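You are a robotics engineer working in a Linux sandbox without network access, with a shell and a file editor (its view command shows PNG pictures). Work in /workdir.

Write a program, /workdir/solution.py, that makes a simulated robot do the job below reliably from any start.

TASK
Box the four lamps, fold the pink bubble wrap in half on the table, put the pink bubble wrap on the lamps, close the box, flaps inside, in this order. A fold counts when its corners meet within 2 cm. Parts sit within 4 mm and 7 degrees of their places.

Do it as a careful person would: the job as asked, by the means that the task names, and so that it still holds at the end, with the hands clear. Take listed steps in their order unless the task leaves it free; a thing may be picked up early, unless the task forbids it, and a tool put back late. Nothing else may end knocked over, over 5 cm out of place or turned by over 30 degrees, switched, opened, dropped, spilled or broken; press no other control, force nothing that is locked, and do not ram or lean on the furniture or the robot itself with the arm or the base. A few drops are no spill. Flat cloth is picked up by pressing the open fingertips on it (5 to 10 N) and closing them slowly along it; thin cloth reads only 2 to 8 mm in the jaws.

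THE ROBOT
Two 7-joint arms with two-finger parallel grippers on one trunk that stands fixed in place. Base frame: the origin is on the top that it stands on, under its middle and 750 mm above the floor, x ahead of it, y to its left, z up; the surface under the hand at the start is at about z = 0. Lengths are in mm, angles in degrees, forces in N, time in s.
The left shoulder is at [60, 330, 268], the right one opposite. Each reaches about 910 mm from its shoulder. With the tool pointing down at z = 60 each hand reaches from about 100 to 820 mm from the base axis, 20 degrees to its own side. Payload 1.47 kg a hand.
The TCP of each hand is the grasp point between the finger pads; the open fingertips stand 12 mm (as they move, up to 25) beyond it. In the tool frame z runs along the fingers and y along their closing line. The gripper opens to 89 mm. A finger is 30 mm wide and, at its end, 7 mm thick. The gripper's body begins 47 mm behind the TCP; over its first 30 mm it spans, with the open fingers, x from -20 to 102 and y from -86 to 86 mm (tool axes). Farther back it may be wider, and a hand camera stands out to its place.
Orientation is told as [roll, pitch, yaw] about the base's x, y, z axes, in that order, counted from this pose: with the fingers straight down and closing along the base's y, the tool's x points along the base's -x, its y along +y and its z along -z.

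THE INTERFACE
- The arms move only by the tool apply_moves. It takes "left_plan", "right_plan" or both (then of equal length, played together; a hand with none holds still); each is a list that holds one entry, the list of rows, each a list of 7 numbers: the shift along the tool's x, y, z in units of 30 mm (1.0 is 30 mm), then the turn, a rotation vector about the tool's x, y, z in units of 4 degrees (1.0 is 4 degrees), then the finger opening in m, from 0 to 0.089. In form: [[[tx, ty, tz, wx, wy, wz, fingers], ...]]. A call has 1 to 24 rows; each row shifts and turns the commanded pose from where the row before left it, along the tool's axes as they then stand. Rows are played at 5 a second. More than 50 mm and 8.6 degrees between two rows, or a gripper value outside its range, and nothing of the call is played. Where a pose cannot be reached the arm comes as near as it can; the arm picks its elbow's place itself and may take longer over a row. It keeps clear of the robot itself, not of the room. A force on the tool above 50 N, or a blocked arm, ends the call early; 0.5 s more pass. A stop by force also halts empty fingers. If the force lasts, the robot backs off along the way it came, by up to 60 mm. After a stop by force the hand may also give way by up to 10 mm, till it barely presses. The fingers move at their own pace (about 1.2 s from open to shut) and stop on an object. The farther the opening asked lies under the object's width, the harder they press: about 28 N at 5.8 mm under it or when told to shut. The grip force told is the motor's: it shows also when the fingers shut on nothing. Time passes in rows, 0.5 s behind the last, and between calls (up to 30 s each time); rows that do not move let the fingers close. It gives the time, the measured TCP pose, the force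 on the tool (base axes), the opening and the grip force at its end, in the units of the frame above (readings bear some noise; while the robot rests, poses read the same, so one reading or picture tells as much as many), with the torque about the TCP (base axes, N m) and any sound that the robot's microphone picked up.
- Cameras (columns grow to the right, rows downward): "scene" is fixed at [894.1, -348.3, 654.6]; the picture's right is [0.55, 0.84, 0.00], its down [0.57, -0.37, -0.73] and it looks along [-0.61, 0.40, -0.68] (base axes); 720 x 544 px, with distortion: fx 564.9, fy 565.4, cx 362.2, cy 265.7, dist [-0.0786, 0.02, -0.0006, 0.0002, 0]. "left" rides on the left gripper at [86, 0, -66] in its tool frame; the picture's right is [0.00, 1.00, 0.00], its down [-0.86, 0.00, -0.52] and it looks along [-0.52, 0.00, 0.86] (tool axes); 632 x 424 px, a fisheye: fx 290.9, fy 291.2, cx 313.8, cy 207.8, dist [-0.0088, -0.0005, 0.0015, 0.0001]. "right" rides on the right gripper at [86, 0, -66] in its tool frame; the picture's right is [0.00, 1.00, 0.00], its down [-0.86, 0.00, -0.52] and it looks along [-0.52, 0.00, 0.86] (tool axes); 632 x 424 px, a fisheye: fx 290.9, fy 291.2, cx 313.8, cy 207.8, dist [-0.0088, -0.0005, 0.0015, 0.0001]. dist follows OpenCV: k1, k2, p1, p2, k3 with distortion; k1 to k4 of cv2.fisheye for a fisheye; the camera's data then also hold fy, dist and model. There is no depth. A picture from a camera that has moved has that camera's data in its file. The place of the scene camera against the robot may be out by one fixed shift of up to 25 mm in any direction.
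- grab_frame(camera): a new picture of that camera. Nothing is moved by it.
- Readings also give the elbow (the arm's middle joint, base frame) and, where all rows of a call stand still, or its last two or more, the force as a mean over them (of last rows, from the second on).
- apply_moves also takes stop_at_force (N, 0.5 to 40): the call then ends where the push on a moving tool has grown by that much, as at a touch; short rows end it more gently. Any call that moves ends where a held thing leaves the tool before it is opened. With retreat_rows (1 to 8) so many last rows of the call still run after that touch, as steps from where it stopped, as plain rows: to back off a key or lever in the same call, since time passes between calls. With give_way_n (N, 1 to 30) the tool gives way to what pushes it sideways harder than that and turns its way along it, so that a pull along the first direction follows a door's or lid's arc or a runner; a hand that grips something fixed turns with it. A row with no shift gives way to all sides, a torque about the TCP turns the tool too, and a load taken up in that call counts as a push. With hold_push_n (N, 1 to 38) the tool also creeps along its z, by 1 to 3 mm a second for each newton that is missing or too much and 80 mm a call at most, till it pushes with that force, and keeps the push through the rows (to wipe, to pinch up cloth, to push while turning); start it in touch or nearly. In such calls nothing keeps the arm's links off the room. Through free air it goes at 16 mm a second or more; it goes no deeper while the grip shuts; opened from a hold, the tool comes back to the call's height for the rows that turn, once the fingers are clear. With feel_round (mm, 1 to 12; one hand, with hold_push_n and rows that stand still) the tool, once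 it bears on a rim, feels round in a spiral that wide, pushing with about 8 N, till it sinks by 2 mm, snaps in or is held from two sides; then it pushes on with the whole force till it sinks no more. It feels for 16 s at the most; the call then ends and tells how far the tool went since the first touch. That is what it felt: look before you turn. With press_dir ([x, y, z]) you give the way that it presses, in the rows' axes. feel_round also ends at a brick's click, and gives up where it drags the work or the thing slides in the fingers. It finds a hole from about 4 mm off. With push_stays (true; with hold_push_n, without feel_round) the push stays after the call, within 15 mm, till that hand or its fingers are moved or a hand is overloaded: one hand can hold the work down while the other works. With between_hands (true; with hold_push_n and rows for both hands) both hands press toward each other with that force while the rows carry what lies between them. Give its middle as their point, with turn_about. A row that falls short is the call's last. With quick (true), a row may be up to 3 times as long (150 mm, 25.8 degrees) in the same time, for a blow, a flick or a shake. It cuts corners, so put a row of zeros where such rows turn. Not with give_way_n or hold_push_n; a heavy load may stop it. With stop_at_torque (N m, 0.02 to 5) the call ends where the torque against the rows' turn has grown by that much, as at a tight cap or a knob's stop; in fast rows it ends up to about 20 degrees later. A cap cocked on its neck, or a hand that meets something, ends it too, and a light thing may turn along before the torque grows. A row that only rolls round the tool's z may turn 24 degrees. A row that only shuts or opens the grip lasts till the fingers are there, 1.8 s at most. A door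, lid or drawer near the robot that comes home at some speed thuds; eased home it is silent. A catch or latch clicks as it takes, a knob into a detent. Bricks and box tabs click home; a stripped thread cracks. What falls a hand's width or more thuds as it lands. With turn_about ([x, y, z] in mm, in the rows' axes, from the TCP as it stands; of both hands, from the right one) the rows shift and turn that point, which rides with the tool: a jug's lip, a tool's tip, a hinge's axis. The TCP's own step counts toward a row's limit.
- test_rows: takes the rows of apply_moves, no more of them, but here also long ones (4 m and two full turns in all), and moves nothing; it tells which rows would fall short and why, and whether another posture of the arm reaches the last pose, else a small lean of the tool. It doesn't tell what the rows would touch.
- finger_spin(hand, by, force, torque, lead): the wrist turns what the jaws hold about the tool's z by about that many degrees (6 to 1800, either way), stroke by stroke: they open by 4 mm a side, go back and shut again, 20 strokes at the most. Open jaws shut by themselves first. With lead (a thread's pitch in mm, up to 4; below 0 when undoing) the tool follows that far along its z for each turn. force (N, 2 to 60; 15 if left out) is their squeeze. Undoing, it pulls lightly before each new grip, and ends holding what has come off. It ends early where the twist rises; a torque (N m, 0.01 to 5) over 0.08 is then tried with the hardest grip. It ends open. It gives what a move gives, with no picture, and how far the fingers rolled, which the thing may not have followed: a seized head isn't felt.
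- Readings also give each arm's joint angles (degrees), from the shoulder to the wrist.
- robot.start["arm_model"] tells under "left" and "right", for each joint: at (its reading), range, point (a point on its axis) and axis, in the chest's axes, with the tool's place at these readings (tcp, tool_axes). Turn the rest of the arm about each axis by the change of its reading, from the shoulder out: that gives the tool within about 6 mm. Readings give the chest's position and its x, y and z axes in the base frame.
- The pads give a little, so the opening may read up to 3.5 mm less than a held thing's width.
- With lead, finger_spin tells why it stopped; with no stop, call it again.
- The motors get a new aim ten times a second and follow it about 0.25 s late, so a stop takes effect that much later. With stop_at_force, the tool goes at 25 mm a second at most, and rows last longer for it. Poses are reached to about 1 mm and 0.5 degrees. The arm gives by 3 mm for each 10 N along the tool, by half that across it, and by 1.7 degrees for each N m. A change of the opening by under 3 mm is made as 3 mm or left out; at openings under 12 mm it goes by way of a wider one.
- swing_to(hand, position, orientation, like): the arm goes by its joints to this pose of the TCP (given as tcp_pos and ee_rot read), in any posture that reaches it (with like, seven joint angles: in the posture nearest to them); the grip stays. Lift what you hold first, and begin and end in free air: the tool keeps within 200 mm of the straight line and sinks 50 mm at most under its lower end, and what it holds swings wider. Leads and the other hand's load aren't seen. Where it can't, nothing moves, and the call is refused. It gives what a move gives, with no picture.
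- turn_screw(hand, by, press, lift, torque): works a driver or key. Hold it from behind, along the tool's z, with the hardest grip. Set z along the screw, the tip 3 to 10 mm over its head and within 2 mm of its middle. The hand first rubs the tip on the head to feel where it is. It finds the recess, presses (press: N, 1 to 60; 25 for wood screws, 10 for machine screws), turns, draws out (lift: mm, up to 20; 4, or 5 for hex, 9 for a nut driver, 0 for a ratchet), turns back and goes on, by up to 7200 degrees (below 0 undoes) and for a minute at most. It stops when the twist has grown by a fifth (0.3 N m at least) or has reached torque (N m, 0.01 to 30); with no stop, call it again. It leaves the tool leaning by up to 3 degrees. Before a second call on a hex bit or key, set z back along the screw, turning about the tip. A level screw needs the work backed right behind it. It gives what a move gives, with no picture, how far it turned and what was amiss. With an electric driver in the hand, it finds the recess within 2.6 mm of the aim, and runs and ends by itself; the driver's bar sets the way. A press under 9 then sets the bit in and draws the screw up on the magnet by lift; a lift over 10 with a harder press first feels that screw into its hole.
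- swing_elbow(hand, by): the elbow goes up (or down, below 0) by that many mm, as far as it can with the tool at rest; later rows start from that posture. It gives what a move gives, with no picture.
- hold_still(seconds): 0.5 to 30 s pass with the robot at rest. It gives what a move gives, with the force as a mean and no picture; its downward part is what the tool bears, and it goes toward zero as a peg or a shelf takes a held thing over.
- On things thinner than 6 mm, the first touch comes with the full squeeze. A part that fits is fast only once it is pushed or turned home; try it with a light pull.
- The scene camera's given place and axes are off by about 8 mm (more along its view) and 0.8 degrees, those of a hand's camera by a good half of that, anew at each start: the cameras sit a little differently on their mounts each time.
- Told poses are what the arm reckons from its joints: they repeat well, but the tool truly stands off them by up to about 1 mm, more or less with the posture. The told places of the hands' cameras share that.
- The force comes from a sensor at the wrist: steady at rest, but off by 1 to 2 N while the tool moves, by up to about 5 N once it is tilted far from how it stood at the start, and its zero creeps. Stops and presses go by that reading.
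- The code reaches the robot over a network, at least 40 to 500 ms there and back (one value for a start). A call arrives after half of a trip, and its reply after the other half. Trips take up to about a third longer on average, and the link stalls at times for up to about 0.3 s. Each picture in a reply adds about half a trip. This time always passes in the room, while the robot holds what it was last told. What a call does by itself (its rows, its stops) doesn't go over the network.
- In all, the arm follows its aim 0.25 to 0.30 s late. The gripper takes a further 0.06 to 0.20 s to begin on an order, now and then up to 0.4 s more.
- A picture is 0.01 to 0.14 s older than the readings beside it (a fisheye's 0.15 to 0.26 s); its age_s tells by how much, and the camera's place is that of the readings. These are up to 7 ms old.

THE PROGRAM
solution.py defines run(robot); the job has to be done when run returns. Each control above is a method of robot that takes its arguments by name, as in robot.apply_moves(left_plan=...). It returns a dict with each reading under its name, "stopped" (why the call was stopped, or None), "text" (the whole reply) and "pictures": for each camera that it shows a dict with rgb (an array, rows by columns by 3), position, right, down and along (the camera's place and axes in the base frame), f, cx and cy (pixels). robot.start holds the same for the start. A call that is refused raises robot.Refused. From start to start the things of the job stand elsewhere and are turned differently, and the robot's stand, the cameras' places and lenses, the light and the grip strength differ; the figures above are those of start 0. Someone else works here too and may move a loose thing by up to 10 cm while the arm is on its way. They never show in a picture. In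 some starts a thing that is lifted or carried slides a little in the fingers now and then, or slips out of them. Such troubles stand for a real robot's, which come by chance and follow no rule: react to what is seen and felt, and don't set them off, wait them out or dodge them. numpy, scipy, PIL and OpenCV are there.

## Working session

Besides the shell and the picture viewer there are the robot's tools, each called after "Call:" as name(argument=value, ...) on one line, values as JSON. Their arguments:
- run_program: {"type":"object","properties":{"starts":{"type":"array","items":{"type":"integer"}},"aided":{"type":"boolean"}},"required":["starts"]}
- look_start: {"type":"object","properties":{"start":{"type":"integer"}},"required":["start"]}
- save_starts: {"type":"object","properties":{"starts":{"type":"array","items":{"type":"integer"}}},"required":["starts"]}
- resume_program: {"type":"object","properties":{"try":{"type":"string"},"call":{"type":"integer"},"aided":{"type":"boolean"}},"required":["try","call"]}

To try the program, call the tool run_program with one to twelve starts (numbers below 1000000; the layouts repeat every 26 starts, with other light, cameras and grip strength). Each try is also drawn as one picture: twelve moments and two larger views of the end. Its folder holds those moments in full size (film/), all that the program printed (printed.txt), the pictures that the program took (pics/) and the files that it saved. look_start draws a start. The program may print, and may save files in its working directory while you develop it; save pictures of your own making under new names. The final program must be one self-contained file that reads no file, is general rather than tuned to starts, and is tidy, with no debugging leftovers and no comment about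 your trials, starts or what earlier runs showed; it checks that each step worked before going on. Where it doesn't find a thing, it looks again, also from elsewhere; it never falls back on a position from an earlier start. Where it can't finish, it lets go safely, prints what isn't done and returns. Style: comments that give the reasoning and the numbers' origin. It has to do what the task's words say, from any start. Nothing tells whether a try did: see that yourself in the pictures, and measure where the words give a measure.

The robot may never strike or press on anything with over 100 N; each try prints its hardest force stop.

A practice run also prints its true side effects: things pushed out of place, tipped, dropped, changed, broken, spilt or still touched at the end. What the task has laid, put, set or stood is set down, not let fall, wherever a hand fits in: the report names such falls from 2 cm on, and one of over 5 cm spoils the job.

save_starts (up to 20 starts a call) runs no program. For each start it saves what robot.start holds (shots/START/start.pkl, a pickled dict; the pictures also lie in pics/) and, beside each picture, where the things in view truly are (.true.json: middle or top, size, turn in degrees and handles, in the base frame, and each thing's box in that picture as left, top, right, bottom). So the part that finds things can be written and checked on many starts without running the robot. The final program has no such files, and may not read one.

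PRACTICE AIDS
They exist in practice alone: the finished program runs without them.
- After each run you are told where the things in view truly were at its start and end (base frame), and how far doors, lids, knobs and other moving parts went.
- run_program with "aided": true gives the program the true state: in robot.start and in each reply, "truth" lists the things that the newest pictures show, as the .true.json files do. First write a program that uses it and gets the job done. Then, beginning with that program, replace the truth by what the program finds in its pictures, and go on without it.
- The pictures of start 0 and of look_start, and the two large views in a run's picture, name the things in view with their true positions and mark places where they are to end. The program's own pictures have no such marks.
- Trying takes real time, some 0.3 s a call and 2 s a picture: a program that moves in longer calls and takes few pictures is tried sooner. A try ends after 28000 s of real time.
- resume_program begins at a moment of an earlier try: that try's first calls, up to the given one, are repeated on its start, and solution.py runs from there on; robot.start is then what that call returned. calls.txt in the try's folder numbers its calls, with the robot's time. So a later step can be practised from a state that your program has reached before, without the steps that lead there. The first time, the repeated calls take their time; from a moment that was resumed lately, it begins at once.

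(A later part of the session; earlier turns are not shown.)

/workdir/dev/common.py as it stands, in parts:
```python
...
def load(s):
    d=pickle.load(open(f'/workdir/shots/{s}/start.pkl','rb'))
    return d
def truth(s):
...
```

View /workdir/dev/a.png

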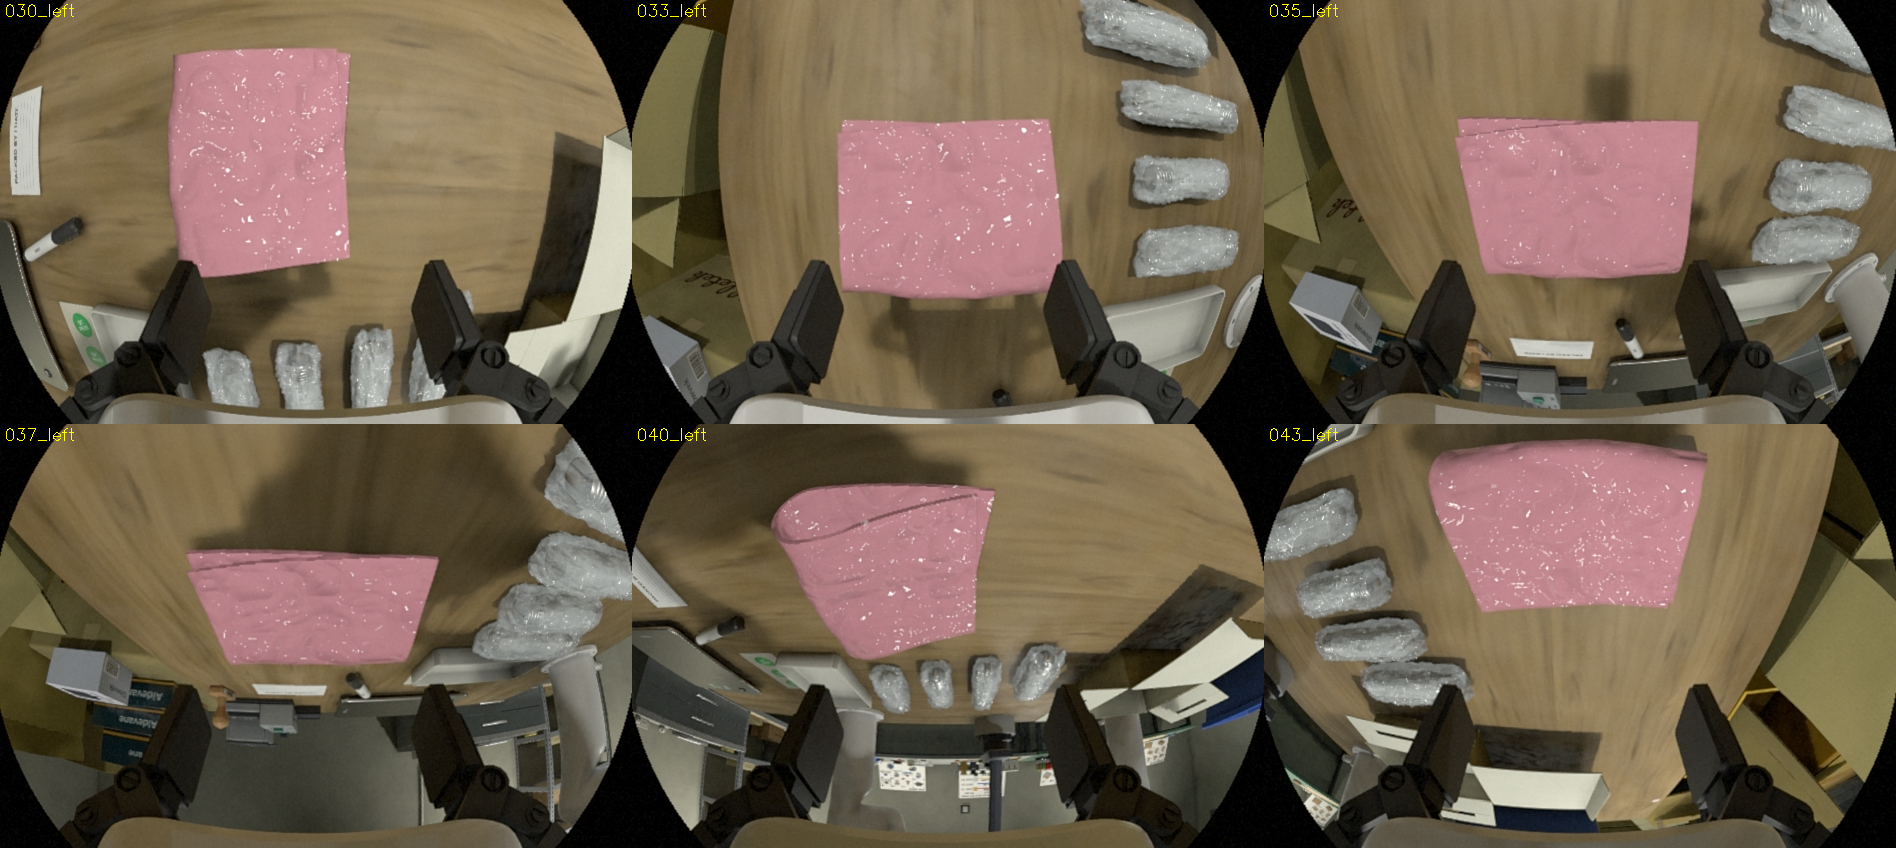

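```bash
cd /workdir; ls dev; ls runs | tail -20; cat dev/lib.py
```

```text
a.png
b.png
close1.py
common.py
e1.py
e10.py
e11.py
e12.py
e13.py
e14.py
e15.py
e16.py
e17.py
e18.py
e19.py
e2.py
e3.py
e4.py
e5.py
e6.py
e7.py
e8.py
e9.py
lay0.png
lay1.png
layouts.py
lib.py
m0.png
m1.png
mk.sh
mont.py
steps.py
var.py
wrap1.py
029_start12
030_start12
031_start22
031_start24
031_start32
031_start35
031_start6
031_start9
032_start22
032_start24
032_start35
032_start9
033_start24
034_start22
034_start24
034_start32
034_start35
034_start6
034_start9
035_start9
import time, json, pickle
import numpy as np, cv2
from scipy.spatial.transform import Rotation as Rot, Slerp
R0=np.diag([-1.,1.,-1.])
Z=np.array([0,0,1.])
def unit(v): v=np.asarray(v,float); return v/np.linalg.norm(v)
def rpy2R(r): return Rot.from_euler('xyz',r,degrees=True).as_matrix()@R0
def R2rpy(R): return Rot.from_matrix(R@R0).as_euler('xyz',degrees=True)
def rot(axis,deg): return Rot.from_rotvec(unit(axis)*np.radians(deg)).as_matrix()
def down(yaw): return rpy2R([0,0,yaw])
def frame(z,x):
    z=unit(z); x=np.asarray(x,float); x=unit(x-z*(x@z)); return np.column_stack([x,np.cross(z,x),z])
np.set_printoptions(precision=1,suppress=True,linewidth=200)
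BASE={'left':np.array([60,330,0.]),'right':np.array([60,-330,0.])}
def heading(d): return np.degrees(np.arctan2(d[1],d[0]))
def azim(h,p,R=R0): return heading(p-R[:,2]*247-BASE[h])
def split(R):
    ax=np.cross(-Z,R[:,2]); n=np.linalg.norm(ax)
    t=ax/n*np.arctan2(n,-R[2,2]) if n>1e-9 else np.zeros(3)
    x=Rot.from_rotvec(-t).as_matrix()@R[:,0]
    return heading(-x),t
def easy(h,p,yaw):
    rho=(yaw-azim(h,np.asarray(p,float)))%360
    return yaw if 90<=rho<=270 else yaw+180
def lean(toward,deg): return rot(np.cross(Z,toward),deg)
class Bot:
    def __init__(s,robot):
        s.r=robot; s.last=robot.start; s.truth={}; s.take(robot.start); s.n=0
        s.p={};s.R={};s.g={}; s.model=robot.start.get('arm_model') or MODEL
        for h in('left','right'): s.sync(h); s.g[h]=min(89,s.last[h+'_grip_width']+0.3)
    def take(s,rep):
        if 'left_tcp_pos' in rep: s.last=rep
        s.rep=rep
        if rep.get('heard'): print('  HEARD',rep['heard'],rep.get('clock'))
        tr=rep.get('truth')
        if tr:
            if isinstance(tr,dict): tr=tr.get('things',tr)
            for t in tr:
                n=t['name']
                if 'wrapped lamp' in n: n='lamp%d'%round(max(t['size']))
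                s.truth[n]=t
        return rep
    def pos(s,h): return np.array(s.last[h+'_tcp_pos'],float)
    def ori(s,h): return rpy2R(s.last[h+'_ee_rot'])
    def force(s,h): return np.array(s.last[h+'_ft_force'],float)
    def width(s,h): return s.last[h+'_grip_width']
    def sync(s,h): s.p[h]=s.pos(h); s.R[h]=s.ori(h)
    def poses(s,h,way,step=45,turn=8):
        p,R,g=s.p[h],s.R[h],s.g[h]; out=[]
        q7=s.last[h+'_joint angles'][6]
        yaw,t=split(R); want=azim(h,p,R)+(q7+180 if h=='left' else 180-q7); yaw+=360*round((want-yaw)/360)
        for w in way:
            q=p if w[0] is None else np.asarray(w[0],float); Q=R if len(w)<2 or w[1] is None else w[1]; f=g if len(w)<3 or w[2] is None else w[2]
            yaw2,t2=split(Q); az=azim(h,q,Q)
            yaw2=az+(yaw2-az)%360
            if Q is R: yaw2=yaw
            n=max(1,int(np.ceil(max(np.linalg.norm(q-p)/step,(abs(yaw2-yaw)+np.degrees(np.linalg.norm(t2-t)))/turn)-1e-6)), w[3] if len(w)>3 else 1)
            for i in range(1,n+1):
                k=i/n; out.append((p+(q-p)*k,Rot.from_rotvec(t+(t2-t)*k).as_matrix()@down(yaw+(yaw2-yaw)*k),g+(f-g)*k))
            p,R,g,yaw,t=q,Q,f,yaw2,t2
        return out
    def rows(s,h,poses):
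        p,R=s.p[h],s.R[h]; rows=[]
        for q,Q,g in poses:
            rows.append([*(R.T@(q-p)/30),*(np.degrees(Rot.from_matrix(R.T@Q).as_rotvec())/4),min(max(g,0),89)/1000]); p,R=q,Q
        return [[float(x) for x in r] for r in rows]
    def play(s,plans,**kw):
        n=max(len(v) for v in plans.values())
        plans={h:v+[v[-1]]*(n-len(v)) for h,v in plans.items()}
        for i in range(0,n,24):
            rep=s.take(s.r.apply_moves(**{h+'_plan':[s.rows(h,v[i:i+24])] for h,v in plans.items()},**kw))
            for h,v in plans.items(): s.p[h],s.R[h],s.g[h]=v[i:i+24][-1]
            for h in plans:
                e=np.linalg.norm(s.pos(h)-s.p[h])
                if e>30 and not rep['stopped'] and 'hold_push_n' not in kw: s.st(h,'SHORT'); raise RuntimeError('short')
            if rep['stopped'] and 'blocked' in rep['stopped']: raise RuntimeError(rep['stopped'])
            if rep['stopped'] or 'hold_push_n' in kw or 'give_way_n' in kw:
                for h in plans: s.sync(h)
            if rep['stopped']:
                if 'as was asked' not in rep['stopped']: print('   stopped:',rep['stopped'][:120])
                break
        return rep
    def go(s,h,*way,step=45,turn=8,**kw):
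        return s.play({h:s.poses(h,way,step,turn)},**kw)
    def grip(s,h,g,n=1,**kw): return s.play({h:[(s.p[h],s.R[h],g)]*n},**kw)
    def look(s,c='scene'):
        rep=s.take(s.r.grab_frame(camera=c)); return rep['pictures'][c]
    def st(s,h,tag=''):
        print(tag,h,'t=%.1f'%s.last['clock'],'pos',s.pos(h),'err',s.pos(h)-s.p[h],'rot',s.last[h+'_ee_rot'],'F',s.force(h),'w',s.width(h),'gf',s.last[h+'_grasp_force'],'q',np.array(s.last[h+'_joint angles']).astype(int))
    def boxst(s,tag=''):
        t=s.truth; b=t['mailer box']
        print(tag,'BOX %d %d %d'%(*b['centre'][:2],b['yaw']),' '.join('%s%.1f'%(k[11:13],t[k]['now']) for k in sorted(t) if k.startswith('mailer box ')))
    def boxframe(s):
        t=s.truth; c=np.array(t['mailer box']['centre'],float); c[2]=0
        yw=t['mailer box']['yaw']; u=np.array([np.cos(np.radians(yw)),np.sin(np.radians(yw)),0]); v=np.cross(Z,u)
        return c,u,v
def tip(g): return 12+np.sqrt(55**2-(35.47-(88.7-g)/2)**2)-42.04
def wst(b,tag=''):
    w=b.truth['pink bubble wrap']; C=np.array(w['own_corners'])
    ex=unit(C[3]-C[0]); ey=np.cross(Z,ex)
    d=[(int((C[i]-C[j])@ex),int((C[i]-C[j])@ey)) for i,j in((1,0),(2,3))]
    print(tag,'WRAP',C.astype(int).tolist(),'top',w['top_z'],'d',d,'gaps %.0f %.0f'%(np.linalg.norm(C[0]-C[1]),np.linalg.norm(C[2]-C[3])))
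def key(robot): return int(robot.start['pictures']['scene']['position'][0])
def lampst(b,tag=''):
    c,u,v=b.boxframe(); yaw=np.degrees(np.arctan2(u[1],u[0]))
    print(tag,'box',c[:2],'%.0f'%yaw,[(n[4:],int(round((np.array(t['centre'])-c)@u)),int(round((np.array(t['centre'])-c)@v)),int(t['centre'][2]),int((t['yaw']-yaw+90)%180-90),t['tilt']) for n,t in b.truth.items() if n[:4]=='lamp' and n!='lamps' and np.linalg.norm(np.array(t['centre'])-c)<130])
from scipy.optimize import least_squares
CHEST=np.array([0,0,268.])
def fk(m,q):
    R=np.eye(3); t=np.zeros(3)
    for a,pt,ax,qi in zip(m['at'],m['point'],m['axis'],q):
        Q=rot(ax,qi-a); t=t+R@(np.array(pt)-Q@np.array(pt)); R=R@Q
    return R@np.array(m['tcp'])+t+CHEST, R@np.array(m['tool_axes']).T
def ik(m,h,p,R):
    sg=1 if h=='right' else -1; az=azim(h,p,R); rho=(split(R)[0]-az)%360
    lo,hi=np.array(m['range']).T; free=[0,1,3,4,5,6]
    def full(x): return np.insert(x,2,0)
    def res(x):
        q,Q=fk(m,full(x)); return np.r_[q-p,200*Rot.from_matrix(Q@R.T).as_rotvec()]
    x0=np.clip([sg*az,0,115,0,65,sg*(180-rho)],lo[free]+1,hi[free]-1)
    r=least_squares(res,x0,bounds=(lo[free],hi[free]),max_nfev=60)
    return full(r.x),np.linalg.norm(r.fun)
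def swing(b,h,p,R):
    p=np.array(p,float); q,e=ik(b.model[h],h,p,R)
    b.take(b.r.swing_to(hand=h,position=[float(x) for x in p],orientation=[float(x) for x in R2rpy(R)],like=[float(x) for x in q]))
    b.p[h],b.R[h]=p,R; print('swing',q.astype(int),'%.1f'%e); b.st(h)
MODEL={'left': {'at': [79.99, -50.97, -43.08, 125.3, -32.22, 95.69, -134.1], 'range': [[-175.0, 175.0], [-116.0, 118.0], [-175.0, 175.0], [-3.0, 181.0], [-175.0, 175.0], [-95.0, 178.0], [-175.0, 175.0]], 'point': [[60.0, 330.0, 0.0], [60.0, 330.0, 0.0], [20.5, 554.2, 184.5], [60.0, 536.6, 214.3], [322.2, 325.2, 313.5], [322.2, 325.2, 313.5], [375.0, 270.6, 216.5]], 'axis': [[0.0, 0.0, -1.0], [0.9848, 0.1738, 0.0], [0.135, -0.765, -0.6297], [0.6446, 0.5504, -0.5306], [-0.6922, 0.7149, -0.0992], [0.7185, 0.6956, -0.0001], [0.0001, 0.0001, 1.0]], 'slides': [False, False, False, False, False, False, False], 'tcp': [375.0, 270.6, 66.7], 'tool_axes': [[-1.0, 0.0004, 0.0001], [0.0004, 1.0, -0.0001], [-0.0001, -0.0001, -1.0]]}, 'right': {'at': [44.55, -15.01, -6.7, 119.79, -1.81, 75.13, -141.44], 'range': [[-175.0, 175.0], [-116.0, 118.0], [-175.0, 175.0], [-3.0, 181.0], [-175.0, 175.0], [-95.0, 178.0], [-175.0, 175.0]], 'point': [[60.0, -330.0, 0.0], [60.0, -330.0, 0.0], [5.9, -383.3, 283.0], [46.1, -352.3, 296.5], [322.1, -135.6, 283.5], [322.1, -135.6, 283.5], [381.5, -88.2, 186.5]], 'axis': [[0.0, 0.0, 1.0], [-0.7016, 0.7126, 0.0], [-0.1846, -0.1818, 0.9659], [-0.6164, 0.7868, 0.0302], [0.756, 0.6022, -0.2566], [-0.6231, 0.7822, -0.0002], [0.0002, -0.0001, -1.0]], 'slides': [False, False, False, False, False, False, False], 'tcp': [381.6, -88.2, 36.7], 'tool_axes': [[-1.0, 0.0003, -0.0002], [0.0003, 1.0, -0.0001], [0.0002, -0.0001, -1.0]]}}
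def viewpose(target,dist,az,tilt,off=21):
    """camera looks along heading az, tilt degrees from the vertical"""
    f=np.array([np.cos(np.radians(az)),np.sin(np.radians(az)),0]); d=f*np.sin(np.radians(tilt))-Z*np.cos(np.radians(tilt))
    R=lean(-f,tilt-off)@down(az)
    return np.asarray(target,float)-d*dist-R@np.array([86,0,-66.]),R
```

```bash
cd /workdir; cat dev/steps.py dev/close1.py dev/wrap1.py dev/e14.py dev/e18.py dev/mk.sh mont.py common.py 2>/dev/null; ls
```

```text
PARK={'left':np.array([330,480,300.]),'right':np.array([330,-480,300.])}
def park(b,hs=('left','right')):
    b.play({h:b.poses(h,[(np.array([*b.p[h][:2],max(b.p[h][2],250)]),),(PARK[h],down(azim(h,PARK[h])+(120 if h=='left' else -120)))]) for h in hs})
def square(b):
    h='right'
    c,u,v=b.boxframe(); y0=b.truth['table']['top'][1]
    T=np.array([350,y0-245,0]); a0=heading(u); a1=-90
    def pose(cc,a,z):
        vv=np.array([-np.sin(np.radians(a)),np.cos(np.radians(a)),0]); return cc-vv*90+Z*z
    def cost(f): 
        r0=(a0+f-azim(h,pose(c,a0,0)))%360; r1=r0+(a1-a0)-(azim(h,pose(T,a1,0))-azim(h,pose(c,a0,0))); return max(abs(r0-180),abs(r1-180))
    f=min((0,180),key=cost); print('cost',cost(f))
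    b.go(h,(pose(c,a0,200),down(a0+f),30),(pose(c,a0,58),)); b.grip(h,0); b.st(h,'wall')
    n=int(abs(a1-a0)/6)+1
    b.go(h,(pose(T,a0,58),),*[(pose(T,a0+(a1-a0)*i/n,58),down(a0+f+(a1-a0)*i/n)) for i in range(1,n+1)],step=20)
    b.grip(h,30); b.go(h,(b.p[h]+Z*100,)); b.boxst('squared'); b.st(h)
def inner(b):
    h='right'
    for k,(du,dv) in enumerate(((1,0),(-1,0),(0,1),(0,-1))):
        c,u,v=b.boxframe(); R=down(easy(h,c,heading(v)))
        d=u*du+v*dv
        b.go(h,(c+Z*(130 if k==0 else 45),R,0),(c+d*50+Z*45,))
        if k==0:
            b.go(h,(c+d*50+Z*32,),); b.go(h,(c+d*50+Z*20,),step=2,stop_at_force=2); b.st(h,'floor'); b.go(h,(c+d*50+Z*45,))
        b.go(h,(c+d*(90 if du else 78)+Z*45,),step=8); c2,_,_=b.boxframe(); print('wall',du,dv,'tcp from centre %.1f'%((b.pos(h)-c2)@d),'moved %.1f'%((c2-c)@d))
    b.go(h,(c+Z*45,),(c+Z*150,))
def lamp(b,n,uu,zr=0,tipz=13):
    L=b.truth[n]; p=np.array(L['centre'],float); w=L['size'][0]; c,u,v=b.boxframe(); q=c+u*uu
    h=min(BASE,key=lambda h:max(np.linalg.norm((p-BASE[h])[:2]),np.linalg.norm(q-BASE[h])))
    o='left' if h=='right' else 'right'
    if np.linalg.norm(b.p[o]-PARK[o])>5: park(b,[o])
    b.go(h,([*b.p[h][:2],150],),([p[0],p[1],150],down(easy(h,p,L['yaw']+90)),w+14),([p[0],p[1],tipz+tip(w)],))
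    b.grip(h,0); wd=b.width(h)
    b.go(h,([p[0],p[1],130],),(q+Z*130,down(easy(h,q,heading(v)))),(q+Z*(tipz+tip(w)+62),))
    b.go(h,(q+Z*(tipz+tip(w)+4+zr),),step=5,stop_at_force=3); b.st(h,n); lampst(b)
    b.grip(h,wd+7); lampst(b,'open')
    b.go(h,(b.p[h]+Z*60,),step=15); lampst(b)
    return h
def spread(b,h,uu,g):
    c,u,v=b.boxframe(); q=c+u*uu
    b.go(h,(q+Z*95,None,0)); b.go(h,(q+Z*38,),step=6,stop_at_force=5); b.st(h,'in')
    b.go(h,(None,None,g,10)); b.st(h,'spread'); lampst(b); b.go(h,(None,None,g-8,2),(b.p[h]+Z*70,)); lampst(b)
def lamps(b):
    h=lamp(b,'lamp170',57); h=lamp(b,'lamp158',-57)
    spread(b,h,0,76)
    h=lamp(b,'lamp171',12)
    spread(b,h,-27,20)
    c,u,v=b.boxframe(); q=c-u*20
    b.go(h,(q+Z*95,None,20),(q+Z*38,),(None,None,37,6)); b.st(h,'spread'); lampst(b); b.go(h,(None,None,28,2),(b.p[h]+Z*70,)); lampst(b)
    h=lamp(b,'lamp134',-20,8)
    b.look(h)
def drag(b,T,z=71,h='right',a1=-90):
    c,u,v=b.boxframe(); T=np.array([*T,0.]); a0=heading(u)
    def pose(cc,a,z):
        vv=np.array([-np.sin(np.radians(a)),np.cos(np.radians(a)),0]); return cc-vv*90+Z*z
    def cost(f): 
        r0=(a0+f-azim(h,pose(c,a0,0)))%360; r1=r0+(a1-a0)-(azim(h,pose(T,a1,0))-azim(h,pose(c,a0,0))); return max(abs(r0-180),abs(r1-180))
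    f=min((0,180),key=cost)
    b.go(h,(pose(c,a0,160),down(a0+f),24),(pose(c,a0,z),)); b.grip(h,0); b.st(h,'wall')
    n=int(abs(a1-a0)/6)+1
    b.go(h,(pose(T,a0,z),),*[(pose(T,a0+(a1-a0)*i/n,z),down(a0+f+(a1-a0)*i/n)) for i in range(1,n+1)],step=20)
    b.grip(h,24); b.go(h,(b.p[h]+Z*100,)); b.boxst('dragged'); lampst(b)
def sind(a): return np.sin(np.radians(a))
def cosd(a): return np.cos(np.radians(a))
def flap(b,h,sg,end=-6,vv=-60,ln=40):
    c,u,v=b.boxframe(); o=u*sg; H=c+o*100+v*vv+Z*58
    R=lean(o,ln)@down(easy(h,H+o*100,heading(v)))
    def at(th,r=60):
        e=-o*cosd(th)+Z*sind(th); n=o*sind(th)+Z*cosd(th)
        # n points to the flap's outer face
        sup=7*abs(n@R[:,1])+max(0,(n@R[:,2]))*(74-r)/max(0.3,abs(e@R[:,2]))
        return H+e*r+n*(sup+1.5)-R[:,2]*tip(0)
    p=at(183)
    b.go(h,([*b.p[h][:2],max(b.p[h][2],170)],),(p+o*35+Z*120,R,0),(p+o*35,)); b.boxst('before')
    b.go(h,(p,),*[(at(t),) for t in range(170,80,-12)],step=15); b.boxst('mid'); b.st(h)
    b.go(h,*[(at(t),) for t in [*range(74,10,-12),5,end]],step=15); b.boxst('end'); b.st(h)
    b.go(h,(at(20),),(at(20)+Z*120+o*100,),step=20); b.boxst('free')
def lid(b,h,sg,ths,ln=35,r=140,first=True):
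    c,u,v=b.boxframe(); o=u*sg; H=c+o*84+v*91+Z*62
    R=lean(o,ln)@down(easy(h,H+o*100,heading(v)))
    def at(th):
        e=-v*cosd(th)+Z*sind(th); n=v*sind(th)+Z*cosd(th)
        pts=[R@np.array([x,y,0]) for x in(-15,15) for y in(-7,7)]
        pts+=[q-R[:,2]*(16-q@o)/sind(ln) for q in pts]
        return H+e*r+n*(1.5+max(-(q@n) for q in pts))-R[:,2]*tip(0)
    if first:
        p=at(185)
        b.go(h,([*b.p[h][:2],max(b.p[h][2],170)],),(p+o*35+Z*120,R,0),(p+o*35,),(p,)); b.boxst('before')
        t0=185
    else: t0=ths[0]
    for t1 in ths:
        b.go(h,*[(at(t),) for t in np.linspace(t0,t1,int(abs(t1-t0)/8)+2)[1:]],step=25,**({'stop_at_force':12} if t1<100 else {})); b.boxst('lid %d'%t1); print(b.force(h)); t0=t1
    return at
def lidpts(b):
    c,u,v=b.boxframe(); H=c+v*91+Z*62
    e=lambda th:-v*cosd(th)+Z*sind(th)
    return c,u,v,H,e
def raise_lid(b,h,over=128,top=105):
    c,u,v,H,e=lidpts(b); t=b.truth; th0=t['mailer box lid']['now']
    R0=down(easy(h,H+v*176,heading(u)))
    def at(th,phi,d=14):
        w=e(th-phi); R=rot(np.cross(Z,w),np.degrees(np.arccos(w[2])))@R0 if w[2]<0.9999 else R0
        return H+e(th)*176+w*(d+tip(0)),R
    p,R=at(th0,th0-90)
    b.go(h,([*b.p[h][:2],max(b.p[h][2],200)],),(p+Z*70+v*4,R,40),(p+v*4,),(p,None,0,6)); b.st(h,'tuck'); b.boxst()
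    b.go(h,*[at(th0,a) for a in np.linspace(th0-90,over,8)[1:]]); b.boxst('over'); b.st(h)
    b.go(h,*[at(t,a) for t,a in zip(np.linspace(th0,top,14),np.linspace(over,100,14))]); b.boxst('up'); b.st(h)
    b.grip(h,30); b.boxst('open'); b.go(h,(b.p[h]-b.R[h][:,2]*50,)); b.boxst('free')
def push_lid(b,h,ths,r=160):
    c,u,v,H,e=lidpts(b); t0=b.truth['mailer box lid']['now']+8
    R=down(easy(h,H,heading(u)))
    def at(th):
        n=-e(th-90)
        sup=7*abs(n@v)+max(0,n@-Z)*(176-r)/max(0.3,sind(th))
        return H+e(th)*r+n*(sup+1.5)+Z*tip(0)
    b.go(h,([*at(t0)[:2],250],R,0),(at(t0),)); b.boxst('behind'); b.st(h)
    for t1 in ths:
        b.go(h,*[(at(t),) for t in np.linspace(t0,t1,int(abs(t1-t0)/8)+2)[1:]],step=25); b.boxst('lid %d'%t1); print(b.force(h)); t0=t1
    return at
def shut(b,hold=45,ll=40,push=-83,r=153):
    c,u,v,H,e=lidpts(b); t=b.truth
    # right: flaps
    RR=lean(-v,hold)@down(easy('right',c-v*200,heading(v)))
    low=lambda R,g: (R[:,2]*tip(g)+R[:,0]*15*np.sign(-R[2,0]))   # lowest corner of the fingertip from the TCP
    lead=lambda R,g: (R[:,2]*tip(g)+R[:,0]*15*np.sign(R[2,0]))
    g=80; q=c-v*72-low(RR,g)
    RL=lean(v,ll)@down(easy('left',H+v*280,heading(u)))
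    zt=RL[:,2]; nr=-e(90+ll-90)
    def at(th):
        n=-e(th-90)
        if th>90+ll:
            t=H+e(th)*176+nr*10; t=t+zt*min(176-r,(t[2]-8)/-zt[2])
        else: t=H+e(th)*r+n*(7*abs(n@RL[:,1])+1.5)
        return t-zt*tip(0)
    p=at(195)
    swing(b,'right',q+Z*190,RR); swing(b,'left',p+v*60+Z*170,RL)
    b.play({'right':b.poses('right',[(q+Z*115,None,g)]),'left':b.poses('left',[(p+v*25-zt*100,None,0),(p+v*25,None,0,5),(p,None,0,2)])}); b.boxst('ready')
    b.go('right',(q+Z*68,),step=12); b.go('right',(q+Z*54,),step=3,stop_at_force=3); b.boxst('held'); b.st('right')
    t0=195
    for t1 in (130,70,35):
        b.go('left',*[(at(t),) for t in np.linspace(t0,t1,int(abs(t1-t0)/8)+2)[1:]],step=25); b.boxst('lid %d'%t1); print(b.force('left'),b.force('right')); t0=t1
    b.look()
    b.go('right',(b.p['right']+Z*6,),(b.p['right']+Z*8-v*60,),step=15); b.boxst('let go')
    c,u,v,H,e=lidpts(b)
    b.go('left',*[(at(t),) for t in (28,20,14,11.5)]); b.boxst('lid 11'); print(b.force('left'))
    q=c+Z*76-lead(RR,g)
    b.go('right',(q-v*110,),(q+v*push,),step=4); b.boxst('pushed'); b.st('right'); b.look('right')
    b.go('left',*[(at(t),) for t in (10,8.5,7,6)]); b.boxst('lid 6'); print(b.force('left'))
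    b.go('right',(q-v*130,),step=15); b.boxst('away')
    b.go('left',(at(-2),),step=3,stop_at_force=8); b.boxst('lid 0'); b.st('left'); print([l for l in b.rep['text'].split(chr(10)) if 'sound' in l or 'click' in l])
    b.go('left',(b.p['left']+Z*80,),step=20); b.boxst('free'); b.look('right'); b.look()
def W_(b): return np.array(b.truth['pink bubble wrap']['own_corners'])
def wst(b,tag=''):
    w=b.truth['pink bubble wrap']; C=np.array(w['own_corners'])
    ex=unit(C[3]-C[0]); ey=np.cross(Z,ex)
    d=[(int((C[i]-C[j])@ex),int((C[i]-C[j])@ey)) for i,j in((1,0),(2,3))]
    print(tag,'top%d'%w['top_z'],'z',C[:,2].astype(int).tolist(),'yaw%d'%heading(ex),'d',*d,'gaps %.0f %.0f'%(np.linalg.norm(C[0]-C[1]),np.linalg.norm(C[2]-C[3])))
def pinch(b,h,p,R,g,n=12,f=7,z=80):
    b.go(h,([p[0],p[1],z],R,g),([p[0],p[1],tip(g)+14],))
    b.go(h,([p[0],p[1],tip(g)-5],),step=3,stop_at_force=3)
    b.go(h,(None,None,g,1),(None,None,0,n),(None,None,0,2),hold_push_n=f)
    print('pinched',b.width(h),b.last[h+'_grasp_force'])
def hold(b,t): b.take(b.r.hold_still(seconds=t))
def lay(b,h,p,sg=1,yaw=180,path=((30,120),(80,70),(120,35),(145,12)),tilt=45):
    b.go(h,(b.p[h]+Z*180,down(yaw)),step=20)
    R=rot([1,0,0],-tilt*sg)@down(yaw)
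    def tcp(y,z): return np.array([p[0],p[1]+y*sg,z])-R[:,2]*24
    b.go(h,(tcp(-20,170),R),step=15,turn=6)
    b.go(h,*[(tcp(y,z),) for y,z in path],step=12); wst(b,'laid')
    return R
def letgo(b,h,R,yaw=180,g=25):
    b.grip(h,g); b.go(h,(b.p[h]-R[:,2]*40,),(b.p[h]+Z*120,down(yaw)),step=15); wst(b,'released')
def nose(b):
    w=b.truth['pink bubble wrap']; C=np.array(w['corners']); C=C[np.argsort(C[:,1])][2:]; C=C[np.argsort(C[:,0])]
    return C.mean(0),heading(C[1]-C[0])
def tilted(t,yaw=180): return rot(Z,yaw-180)@rot([1,0,0],-t)@down(180)
def lowtip(R,g):
    y=R[:,1]*np.sign(R[1,1])
    return R[:,2]*tip(g)+y*g/2
def release(b,h,R,g=70,out=0.7):
    f=b.p[h]+lowtip(R,7)
    b.go(h,*[(f-lowtip(R,k)+[0,out*max(0,k-15),0],R,k) for k in np.linspace(7,g,9)[1:]])
    b.go(h,(b.p[h]+[0,15,2],),(b.p[h]+[0,25,80],),step=20)
def run(robot):
    b=Bot(robot); b.look(); b.look('right'); b.boxst(); lampst(b); b.g['left']=0; b.g['right']=80
    c,u,v,H,e=lidpts(b); RR=lean(-v,10)@b.R['right']; g=80
    lead=RR[:,2]*tip(g)+RR[:,0]*15*np.sign(RR[2,0])
    Q=lambda vv,z: c+v*vv+Z*z-lead
    p=b.p['left'].copy(); RL=b.R['left']
    hold=lambda t:b.take(robot.hold_still(seconds=t))
    b.go('right',(Q(-135,106),RR))
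    b.go('left',(p-Z*22,),step=6)
    b.go('left',(p-Z*40,),step=2,stop_at_force=2); b.boxst('flat'); hold(30)
    b.go('left',(p,),step=12); b.boxst('bent')
    R=[(Q(a,z),RR,g) for a,z in ((-110,106),(-104,103),(-102,95),(-99,88),(-94,81),(-89,76),(-84,73),(-84,73),(-84,73),(-84,73),(-105,73),(-125,73),(-125,73))]
    L=[(p-Z*a,RL,0) for a in (0,0,0,0,0,0,0,5,12,16,22,28,32)]
    b.play({'right':R,'left':L}); b.boxst('in'); b.st('left'); p=b.p['left'].copy()
    for t in (20,20): hold(t)
    for z in (2,4,6,9,12,15,18,21,24,28,40,80):
        b.go('left',(p+Z*z,),step=4); b.boxst('z%d'%z)
    b.look('right'); lampst(b)
    for t in (30,30): hold(t); b.boxst()
def run(robot):
    b=Bot(robot); h='left'
    psi,g,dx,dy,da=VAR[key(robot)]; print(VAR[key(robot)])
    p=W_(b).mean(0)+[dx,dy,0]
    b.go('right',([330,-300,300],down(0))); 
    b.take(b.r.swing_to(hand=h,position=[p[0],p[1],200],orientation=[0,0,180],like=[float(x) for x in ik(b.model[h],h,np.array([p[0],p[1],200]),down(180))[0]])); b.sync(h)
    pinch(b,h,p,down(180+psi),g)
    R=lay(b,h,p); release(b,h,R); hold(b,2); wst(b,'TABLE')
    n,a=nose(b); R=tilted(45,180+a+da); g=66
    f=np.array([n[0],n[1]-18,7])
    b.go(h,(f-lowtip(R,g)+[0,45,60],R,g),(f-lowtip(R,g)+[0,40,0],),step=20); b.go(h,(f-lowtip(R,g),),step=8)
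    b.go(h,*[(f-lowtip(R,k),R,k) for k in np.linspace(g,7,9)[1:]],(None,None,0,3)); w=b.width(h)
    p=b.p[h].copy()
    b.go(h,(p+[0,-40,60],),(p+[0,-120,170],),step=15)
    b.go(h,*[(p+[0,y-145,z-12],) for y,z in ((30,120),(80,70),(120,35),(145,12))],step=12)
    release(b,h,R); hold(b,2); wst(b,'AGAIN a%d w%.1f'%(a,w))
#!/bin/bash
cd /workdir/dev; cat lib.py "$@" > ../solution.py; python3 -m py_compile ../solution.py
__pycache__
dev
pics
runs
shots
solution.py
start0
```

View /workdir/start0/pics/000_scene.png

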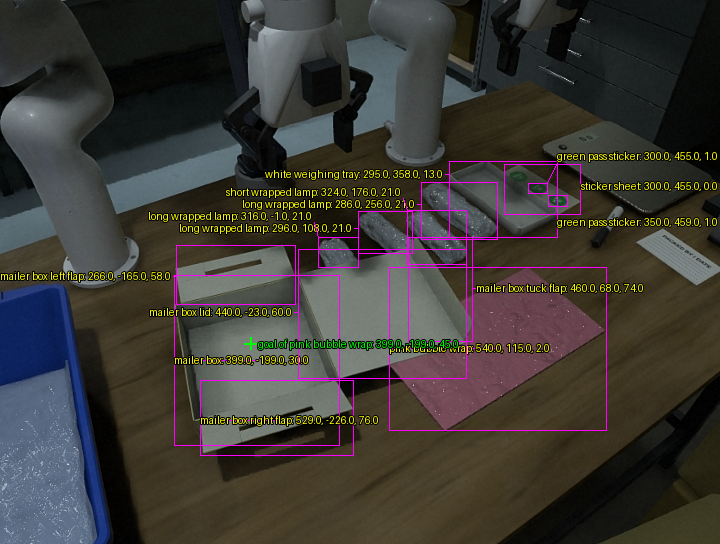

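```bash
cd /workdir; cat dev/mont.py dev/common.py; ls shots/0 shots/0/pics; python3 -c "
import json;t=json.load(open('shots/0/pics/000_scene.true.json'));
for x in (t['things'] if isinstance(t,dict) else t): print(x)
"; cat shots/0/pics/000_left.json
```

```text
import sys,glob,cv2,numpy as np,os
# usage: mont.py run first last [cam] [cols] [w] -> dev/a.png
run=sys.argv[1]; run=sorted(glob.glob('/workdir/runs/*'))[-1] if run=='last' else glob.glob(f'/workdir/runs/{run}*')[0]
fs=sorted(glob.glob(run+'/pics/*.png'))
a,b=int(sys.argv[2]),int(sys.argv[3]); cam=sys.argv[4] if len(sys.argv)>4 else 'all'
cols=int(sys.argv[5]) if len(sys.argv)>5 else 3; w=int(sys.argv[6]) if len(sys.argv)>6 else 560
if cam!='all': fs=[f for f in fs if any(c in os.path.basename(f) for c in cam.split(','))]
fs=fs[a:b or None] if a<0 else [f for f in fs if a<=int(os.path.basename(f).split('_')[0])<=b]
crop=[int(x) for x in sys.argv[7].split(',')] if len(sys.argv)>7 else None
ims=[]
for f in fs:
    im=cv2.imread(f)
    if crop: im=im[crop[1]:crop[3],crop[0]:crop[2]]
    im=(255*(im/255.)**0.75).astype(np.uint8)
    h=int(w*im.shape[0]/im.shape[1]); im=cv2.resize(im,(w,h),interpolation=cv2.INTER_AREA if w<im.shape[1] else cv2.INTER_CUBIC)
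    cv2.putText(im,os.path.basename(f)[:-4],(4,16),0,0.55,(0,255,255),1); ims.append(im)
H=max(i.shape[0] for i in ims); ims=[np.pad(i,((0,H-i.shape[0]),(0,0),(0,0))) for i in ims]
while len(ims)%cols: ims.append(np.zeros_like(ims[0]))
cv2.imwrite('/workdir/dev/a.png',np.vstack([np.hstack(ims[i:i+cols]) for i in range(0,len(ims),cols)])); print(run,len(fs))
import pickle, json, numpy as np, cv2
def load(s):
    d=pickle.load(open(f'/workdir/shots/{s}/start.pkl','rb'))
    return d
def truth(s):
    out={}; lamps=[]
    for c in ('scene','left','right'):
        for t in json.load(open(f'/workdir/shots/{s}/pics/000_{c}.true.json'))['things']:
            if 'wrapped lamp' in t['name']:
                if not any(l['centre']==t['centre'] for l in lamps): lamps.append(t)
            else: out.setdefault(t['name'],t)
    out['L']=sorted(lamps,key=lambda t:t['centre'][1])
    return out
shots/0:
pics
start.pkl

shots/0/pics:
000_left.json
000_left.png
000_left.true.json
000_right.json
000_right.png
000_right.true.json
000_scene.json
000_scene.png
000_scene.true.json
{'name': 'mailer box', 'centre': [399.0, -199.0, 30.0], 'size': [200.0, 182.0, 60.0], 'yaw': -13.0, 'tilt': 0, 'foot_top_z': [0.0, 60.0], 'box': [174, 275, 339, 445]}
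{'name': 'long wrapped lamp', 'centre': [286.0, 256.0, 21.0], 'size': [51.0, 170.0, 42.0], 'yaw': -87.0, 'tilt': 0, 'foot_top_z': [0.0, 42.0], 'box': [421, 182, 497, 239]}
{'name': 'short wrapped lamp', 'centre': [324.0, 176.0, 21.0], 'size': [44.0, 134.0, 42.0], 'yaw': -92.0, 'tilt': 0, 'foot_top_z': [0.0, 42.0], 'box': [407, 210, 466, 264]}
{'name': 'long wrapped lamp', 'centre': [296.0, 108.0, 21.0], 'size': [40.0, 171.0, 42.0], 'yaw': -88.0, 'tilt': 0, 'foot_top_z': [0.0, 42.0], 'box': [358, 211, 412, 253]}
{'name': 'long wrapped lamp', 'centre': [316.0, -1.0, 21.0], 'size': [51.0, 158.0, 42.0], 'yaw': -100.0, 'tilt': 0, 'foot_top_z': [0.0, 42.0], 'box': [318, 237, 358, 267]}
{'name': 'pink bubble wrap', 'centre': [540.0, 115.0, 2.0], 'corners': [[622.0, -40.0, 2.0], [622.0, 270.0, 2.0], [458.0, 270.0, 2.0], [458.0, -40.0, 3.0]], 'top_z': 3.0, 'own_corners': [[458.0, 270.0, 2.0], [458.0, -40.0, 3.0], [622.0, -40.0, 2.0], [622.0, 270.0, 2.0]], 'lies_open': 1.0, 'box': [389, 267, 606, 430]}
{'name': 'table', 'top': [350.0, 50.0, 0.0], 'size': [1460.0, 800.0], 'yaw': -90.0}
{'name': 'lamps', 'top': [399.0, -199.0, 45.0], 'size': [190.0, 172.0], 'yaw': -13.0}
{'name': 'mailer box lid', 'centre': [440.0, -23.0, 60.0], 'handles': [[458.0, 55.0, 58.0]], 'moves': 'turns', 'axis': [-0.97, 0.23, 0.0], 'pivot': [420.0, -110.0, 62.0], 'now': 180.9, 'shut_open': [0.0, 180.0], 'box': [298, 249, 466, 378]}
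{'name': 'mailer box left flap', 'centre': [266.0, -165.0, 58.0], 'handles': [[233.0, -160.0, 57.0]], 'moves': 'turns', 'axis': [-0.23, -0.97, 0.0], 'pivot': [302.0, -176.0, 58.0], 'now': 180.1, 'shut_open': [0.0, 180.0], 'box': [176, 245, 295, 304]}
{'name': 'mailer box tuck flap', 'centre': [460.0, 68.0, 74.0], 'handles': [[462.0, 71.0, 80.0]], 'moves': 'turns', 'axis': [0.97, -0.23, 0.0], 'pivot': [460.0, 62.0, 60.0], 'now': 68.0, 'shut_open': [90.0, 0.0], 'box': [408, 237, 472, 341]}
{'name': 'mailer box right flap', 'centre': [529.0, -226.0, 76.0], 'handles': [[557.0, -236.0, 90.0]], 'moves': 'turns', 'axis': [0.23, 0.97, 0.0], 'pivot': [496.0, -221.0, 58.0], 'now': 152.1, 'shut_open': [0.0, 180.0], 'box': [200, 380, 353, 455]}
{'name': 'white weighing tray', 'centre': [295.0, 358.0, 13.0], 'size': [100.0, 200.0, 25.0], 'yaw': -90.0, 'tilt': 0, 'foot_top_z': [0.0, 25.0], 'box': [449, 161, 557, 237]}
{'name': 'green pass sticker', 'centre': [350.0, 459.0, 1.0], 'size': [36.0, 36.0, 0.0], 'yaw': -70.0, 'tilt': 0, 'foot_top_z': [1.0, 1.0], 'box': [548, 195, 567, 206]}
{'name': 'green pass sticker', 'centre': [300.0, 455.0, 1.0], 'size': [36.0, 36.0, 0.0], 'yaw': -80.0, 'tilt': 0, 'foot_top_z': [1.0, 1.0], 'box': [528, 183, 547, 193]}
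{'name': 'sticker sheet', 'centre': [300.0, 455.0, 0.0], 'size': [70.0, 160.0, 0.0], 'yaw': -86.0, 'tilt': 0, 'foot_top_z': [0.0, 0.0], 'box': [504, 164, 580, 214]}
{"position": [289.6, 271.3, 401.1], "right": [-0.0015, 1.0, -0.0007], "down": [0.8555, 0.0016, 0.5178], "along": [0.5178, 0.0002, -0.8555], "f": 290.9, "cx": 313.8, "cy": 207.8, "fy": 291.2, "dist": [-0.0088, -0.0005, 0.0015, 0.0001], "model": "fisheye", "age_s": 0.195}
```

```bash
cd /workdir/dev; python3 -c "
from common import *
for s in range(26):
    t=truth(s); b=t['mailer box']; y0=t['table']['top'][1]; w=t['pink bubble wrap']['centre']
    print(s,int(y0),'box',int(b['centre'][0]),int(b['centre'][1]-y0),int(b['yaw']),'wrap',int(w[0]),int(w[1]-y0),[(int(max(l['size'])),int(l['centre'][0]),int(l['centre'][1]-y0),int((l['yaw']+180)%180-90)) for l in t['L']],'cam',np.array(load(s)['pictures']['scene']['position']).astype(int))
"; ls ../runs/034_start9 ../runs/035_start9/pics | head -30
```

```text
0 50 box 399 -249 -13 wrap 540 65 [(158, 316, -51, -10), (171, 296, 58, 2), (134, 324, 126, -2), (170, 286, 206, 3)] cam [ 894 -348  654]
../runs/034_start9:
calls.txt
film
film.png
pics
printed.txt
solution.py

../runs/035_start9/pics:
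028_scene.json
028_scene.png
030_left.json
030_left.png
033_left.json
033_left.png
035_left.json
035_left.png
037_left.json
037_left.png
040_left.json
040_left.png
043_left.json
043_left.pngTraceback (most recent call last):
  File "<string>", line 4, in <module>
    t=truth(s); b=t['mailer box']; y0=t['table']['top'][1]; w=t['pink bubble wrap']['centre']
                                      ~^^^^^^^^^
KeyError: 'table'
```

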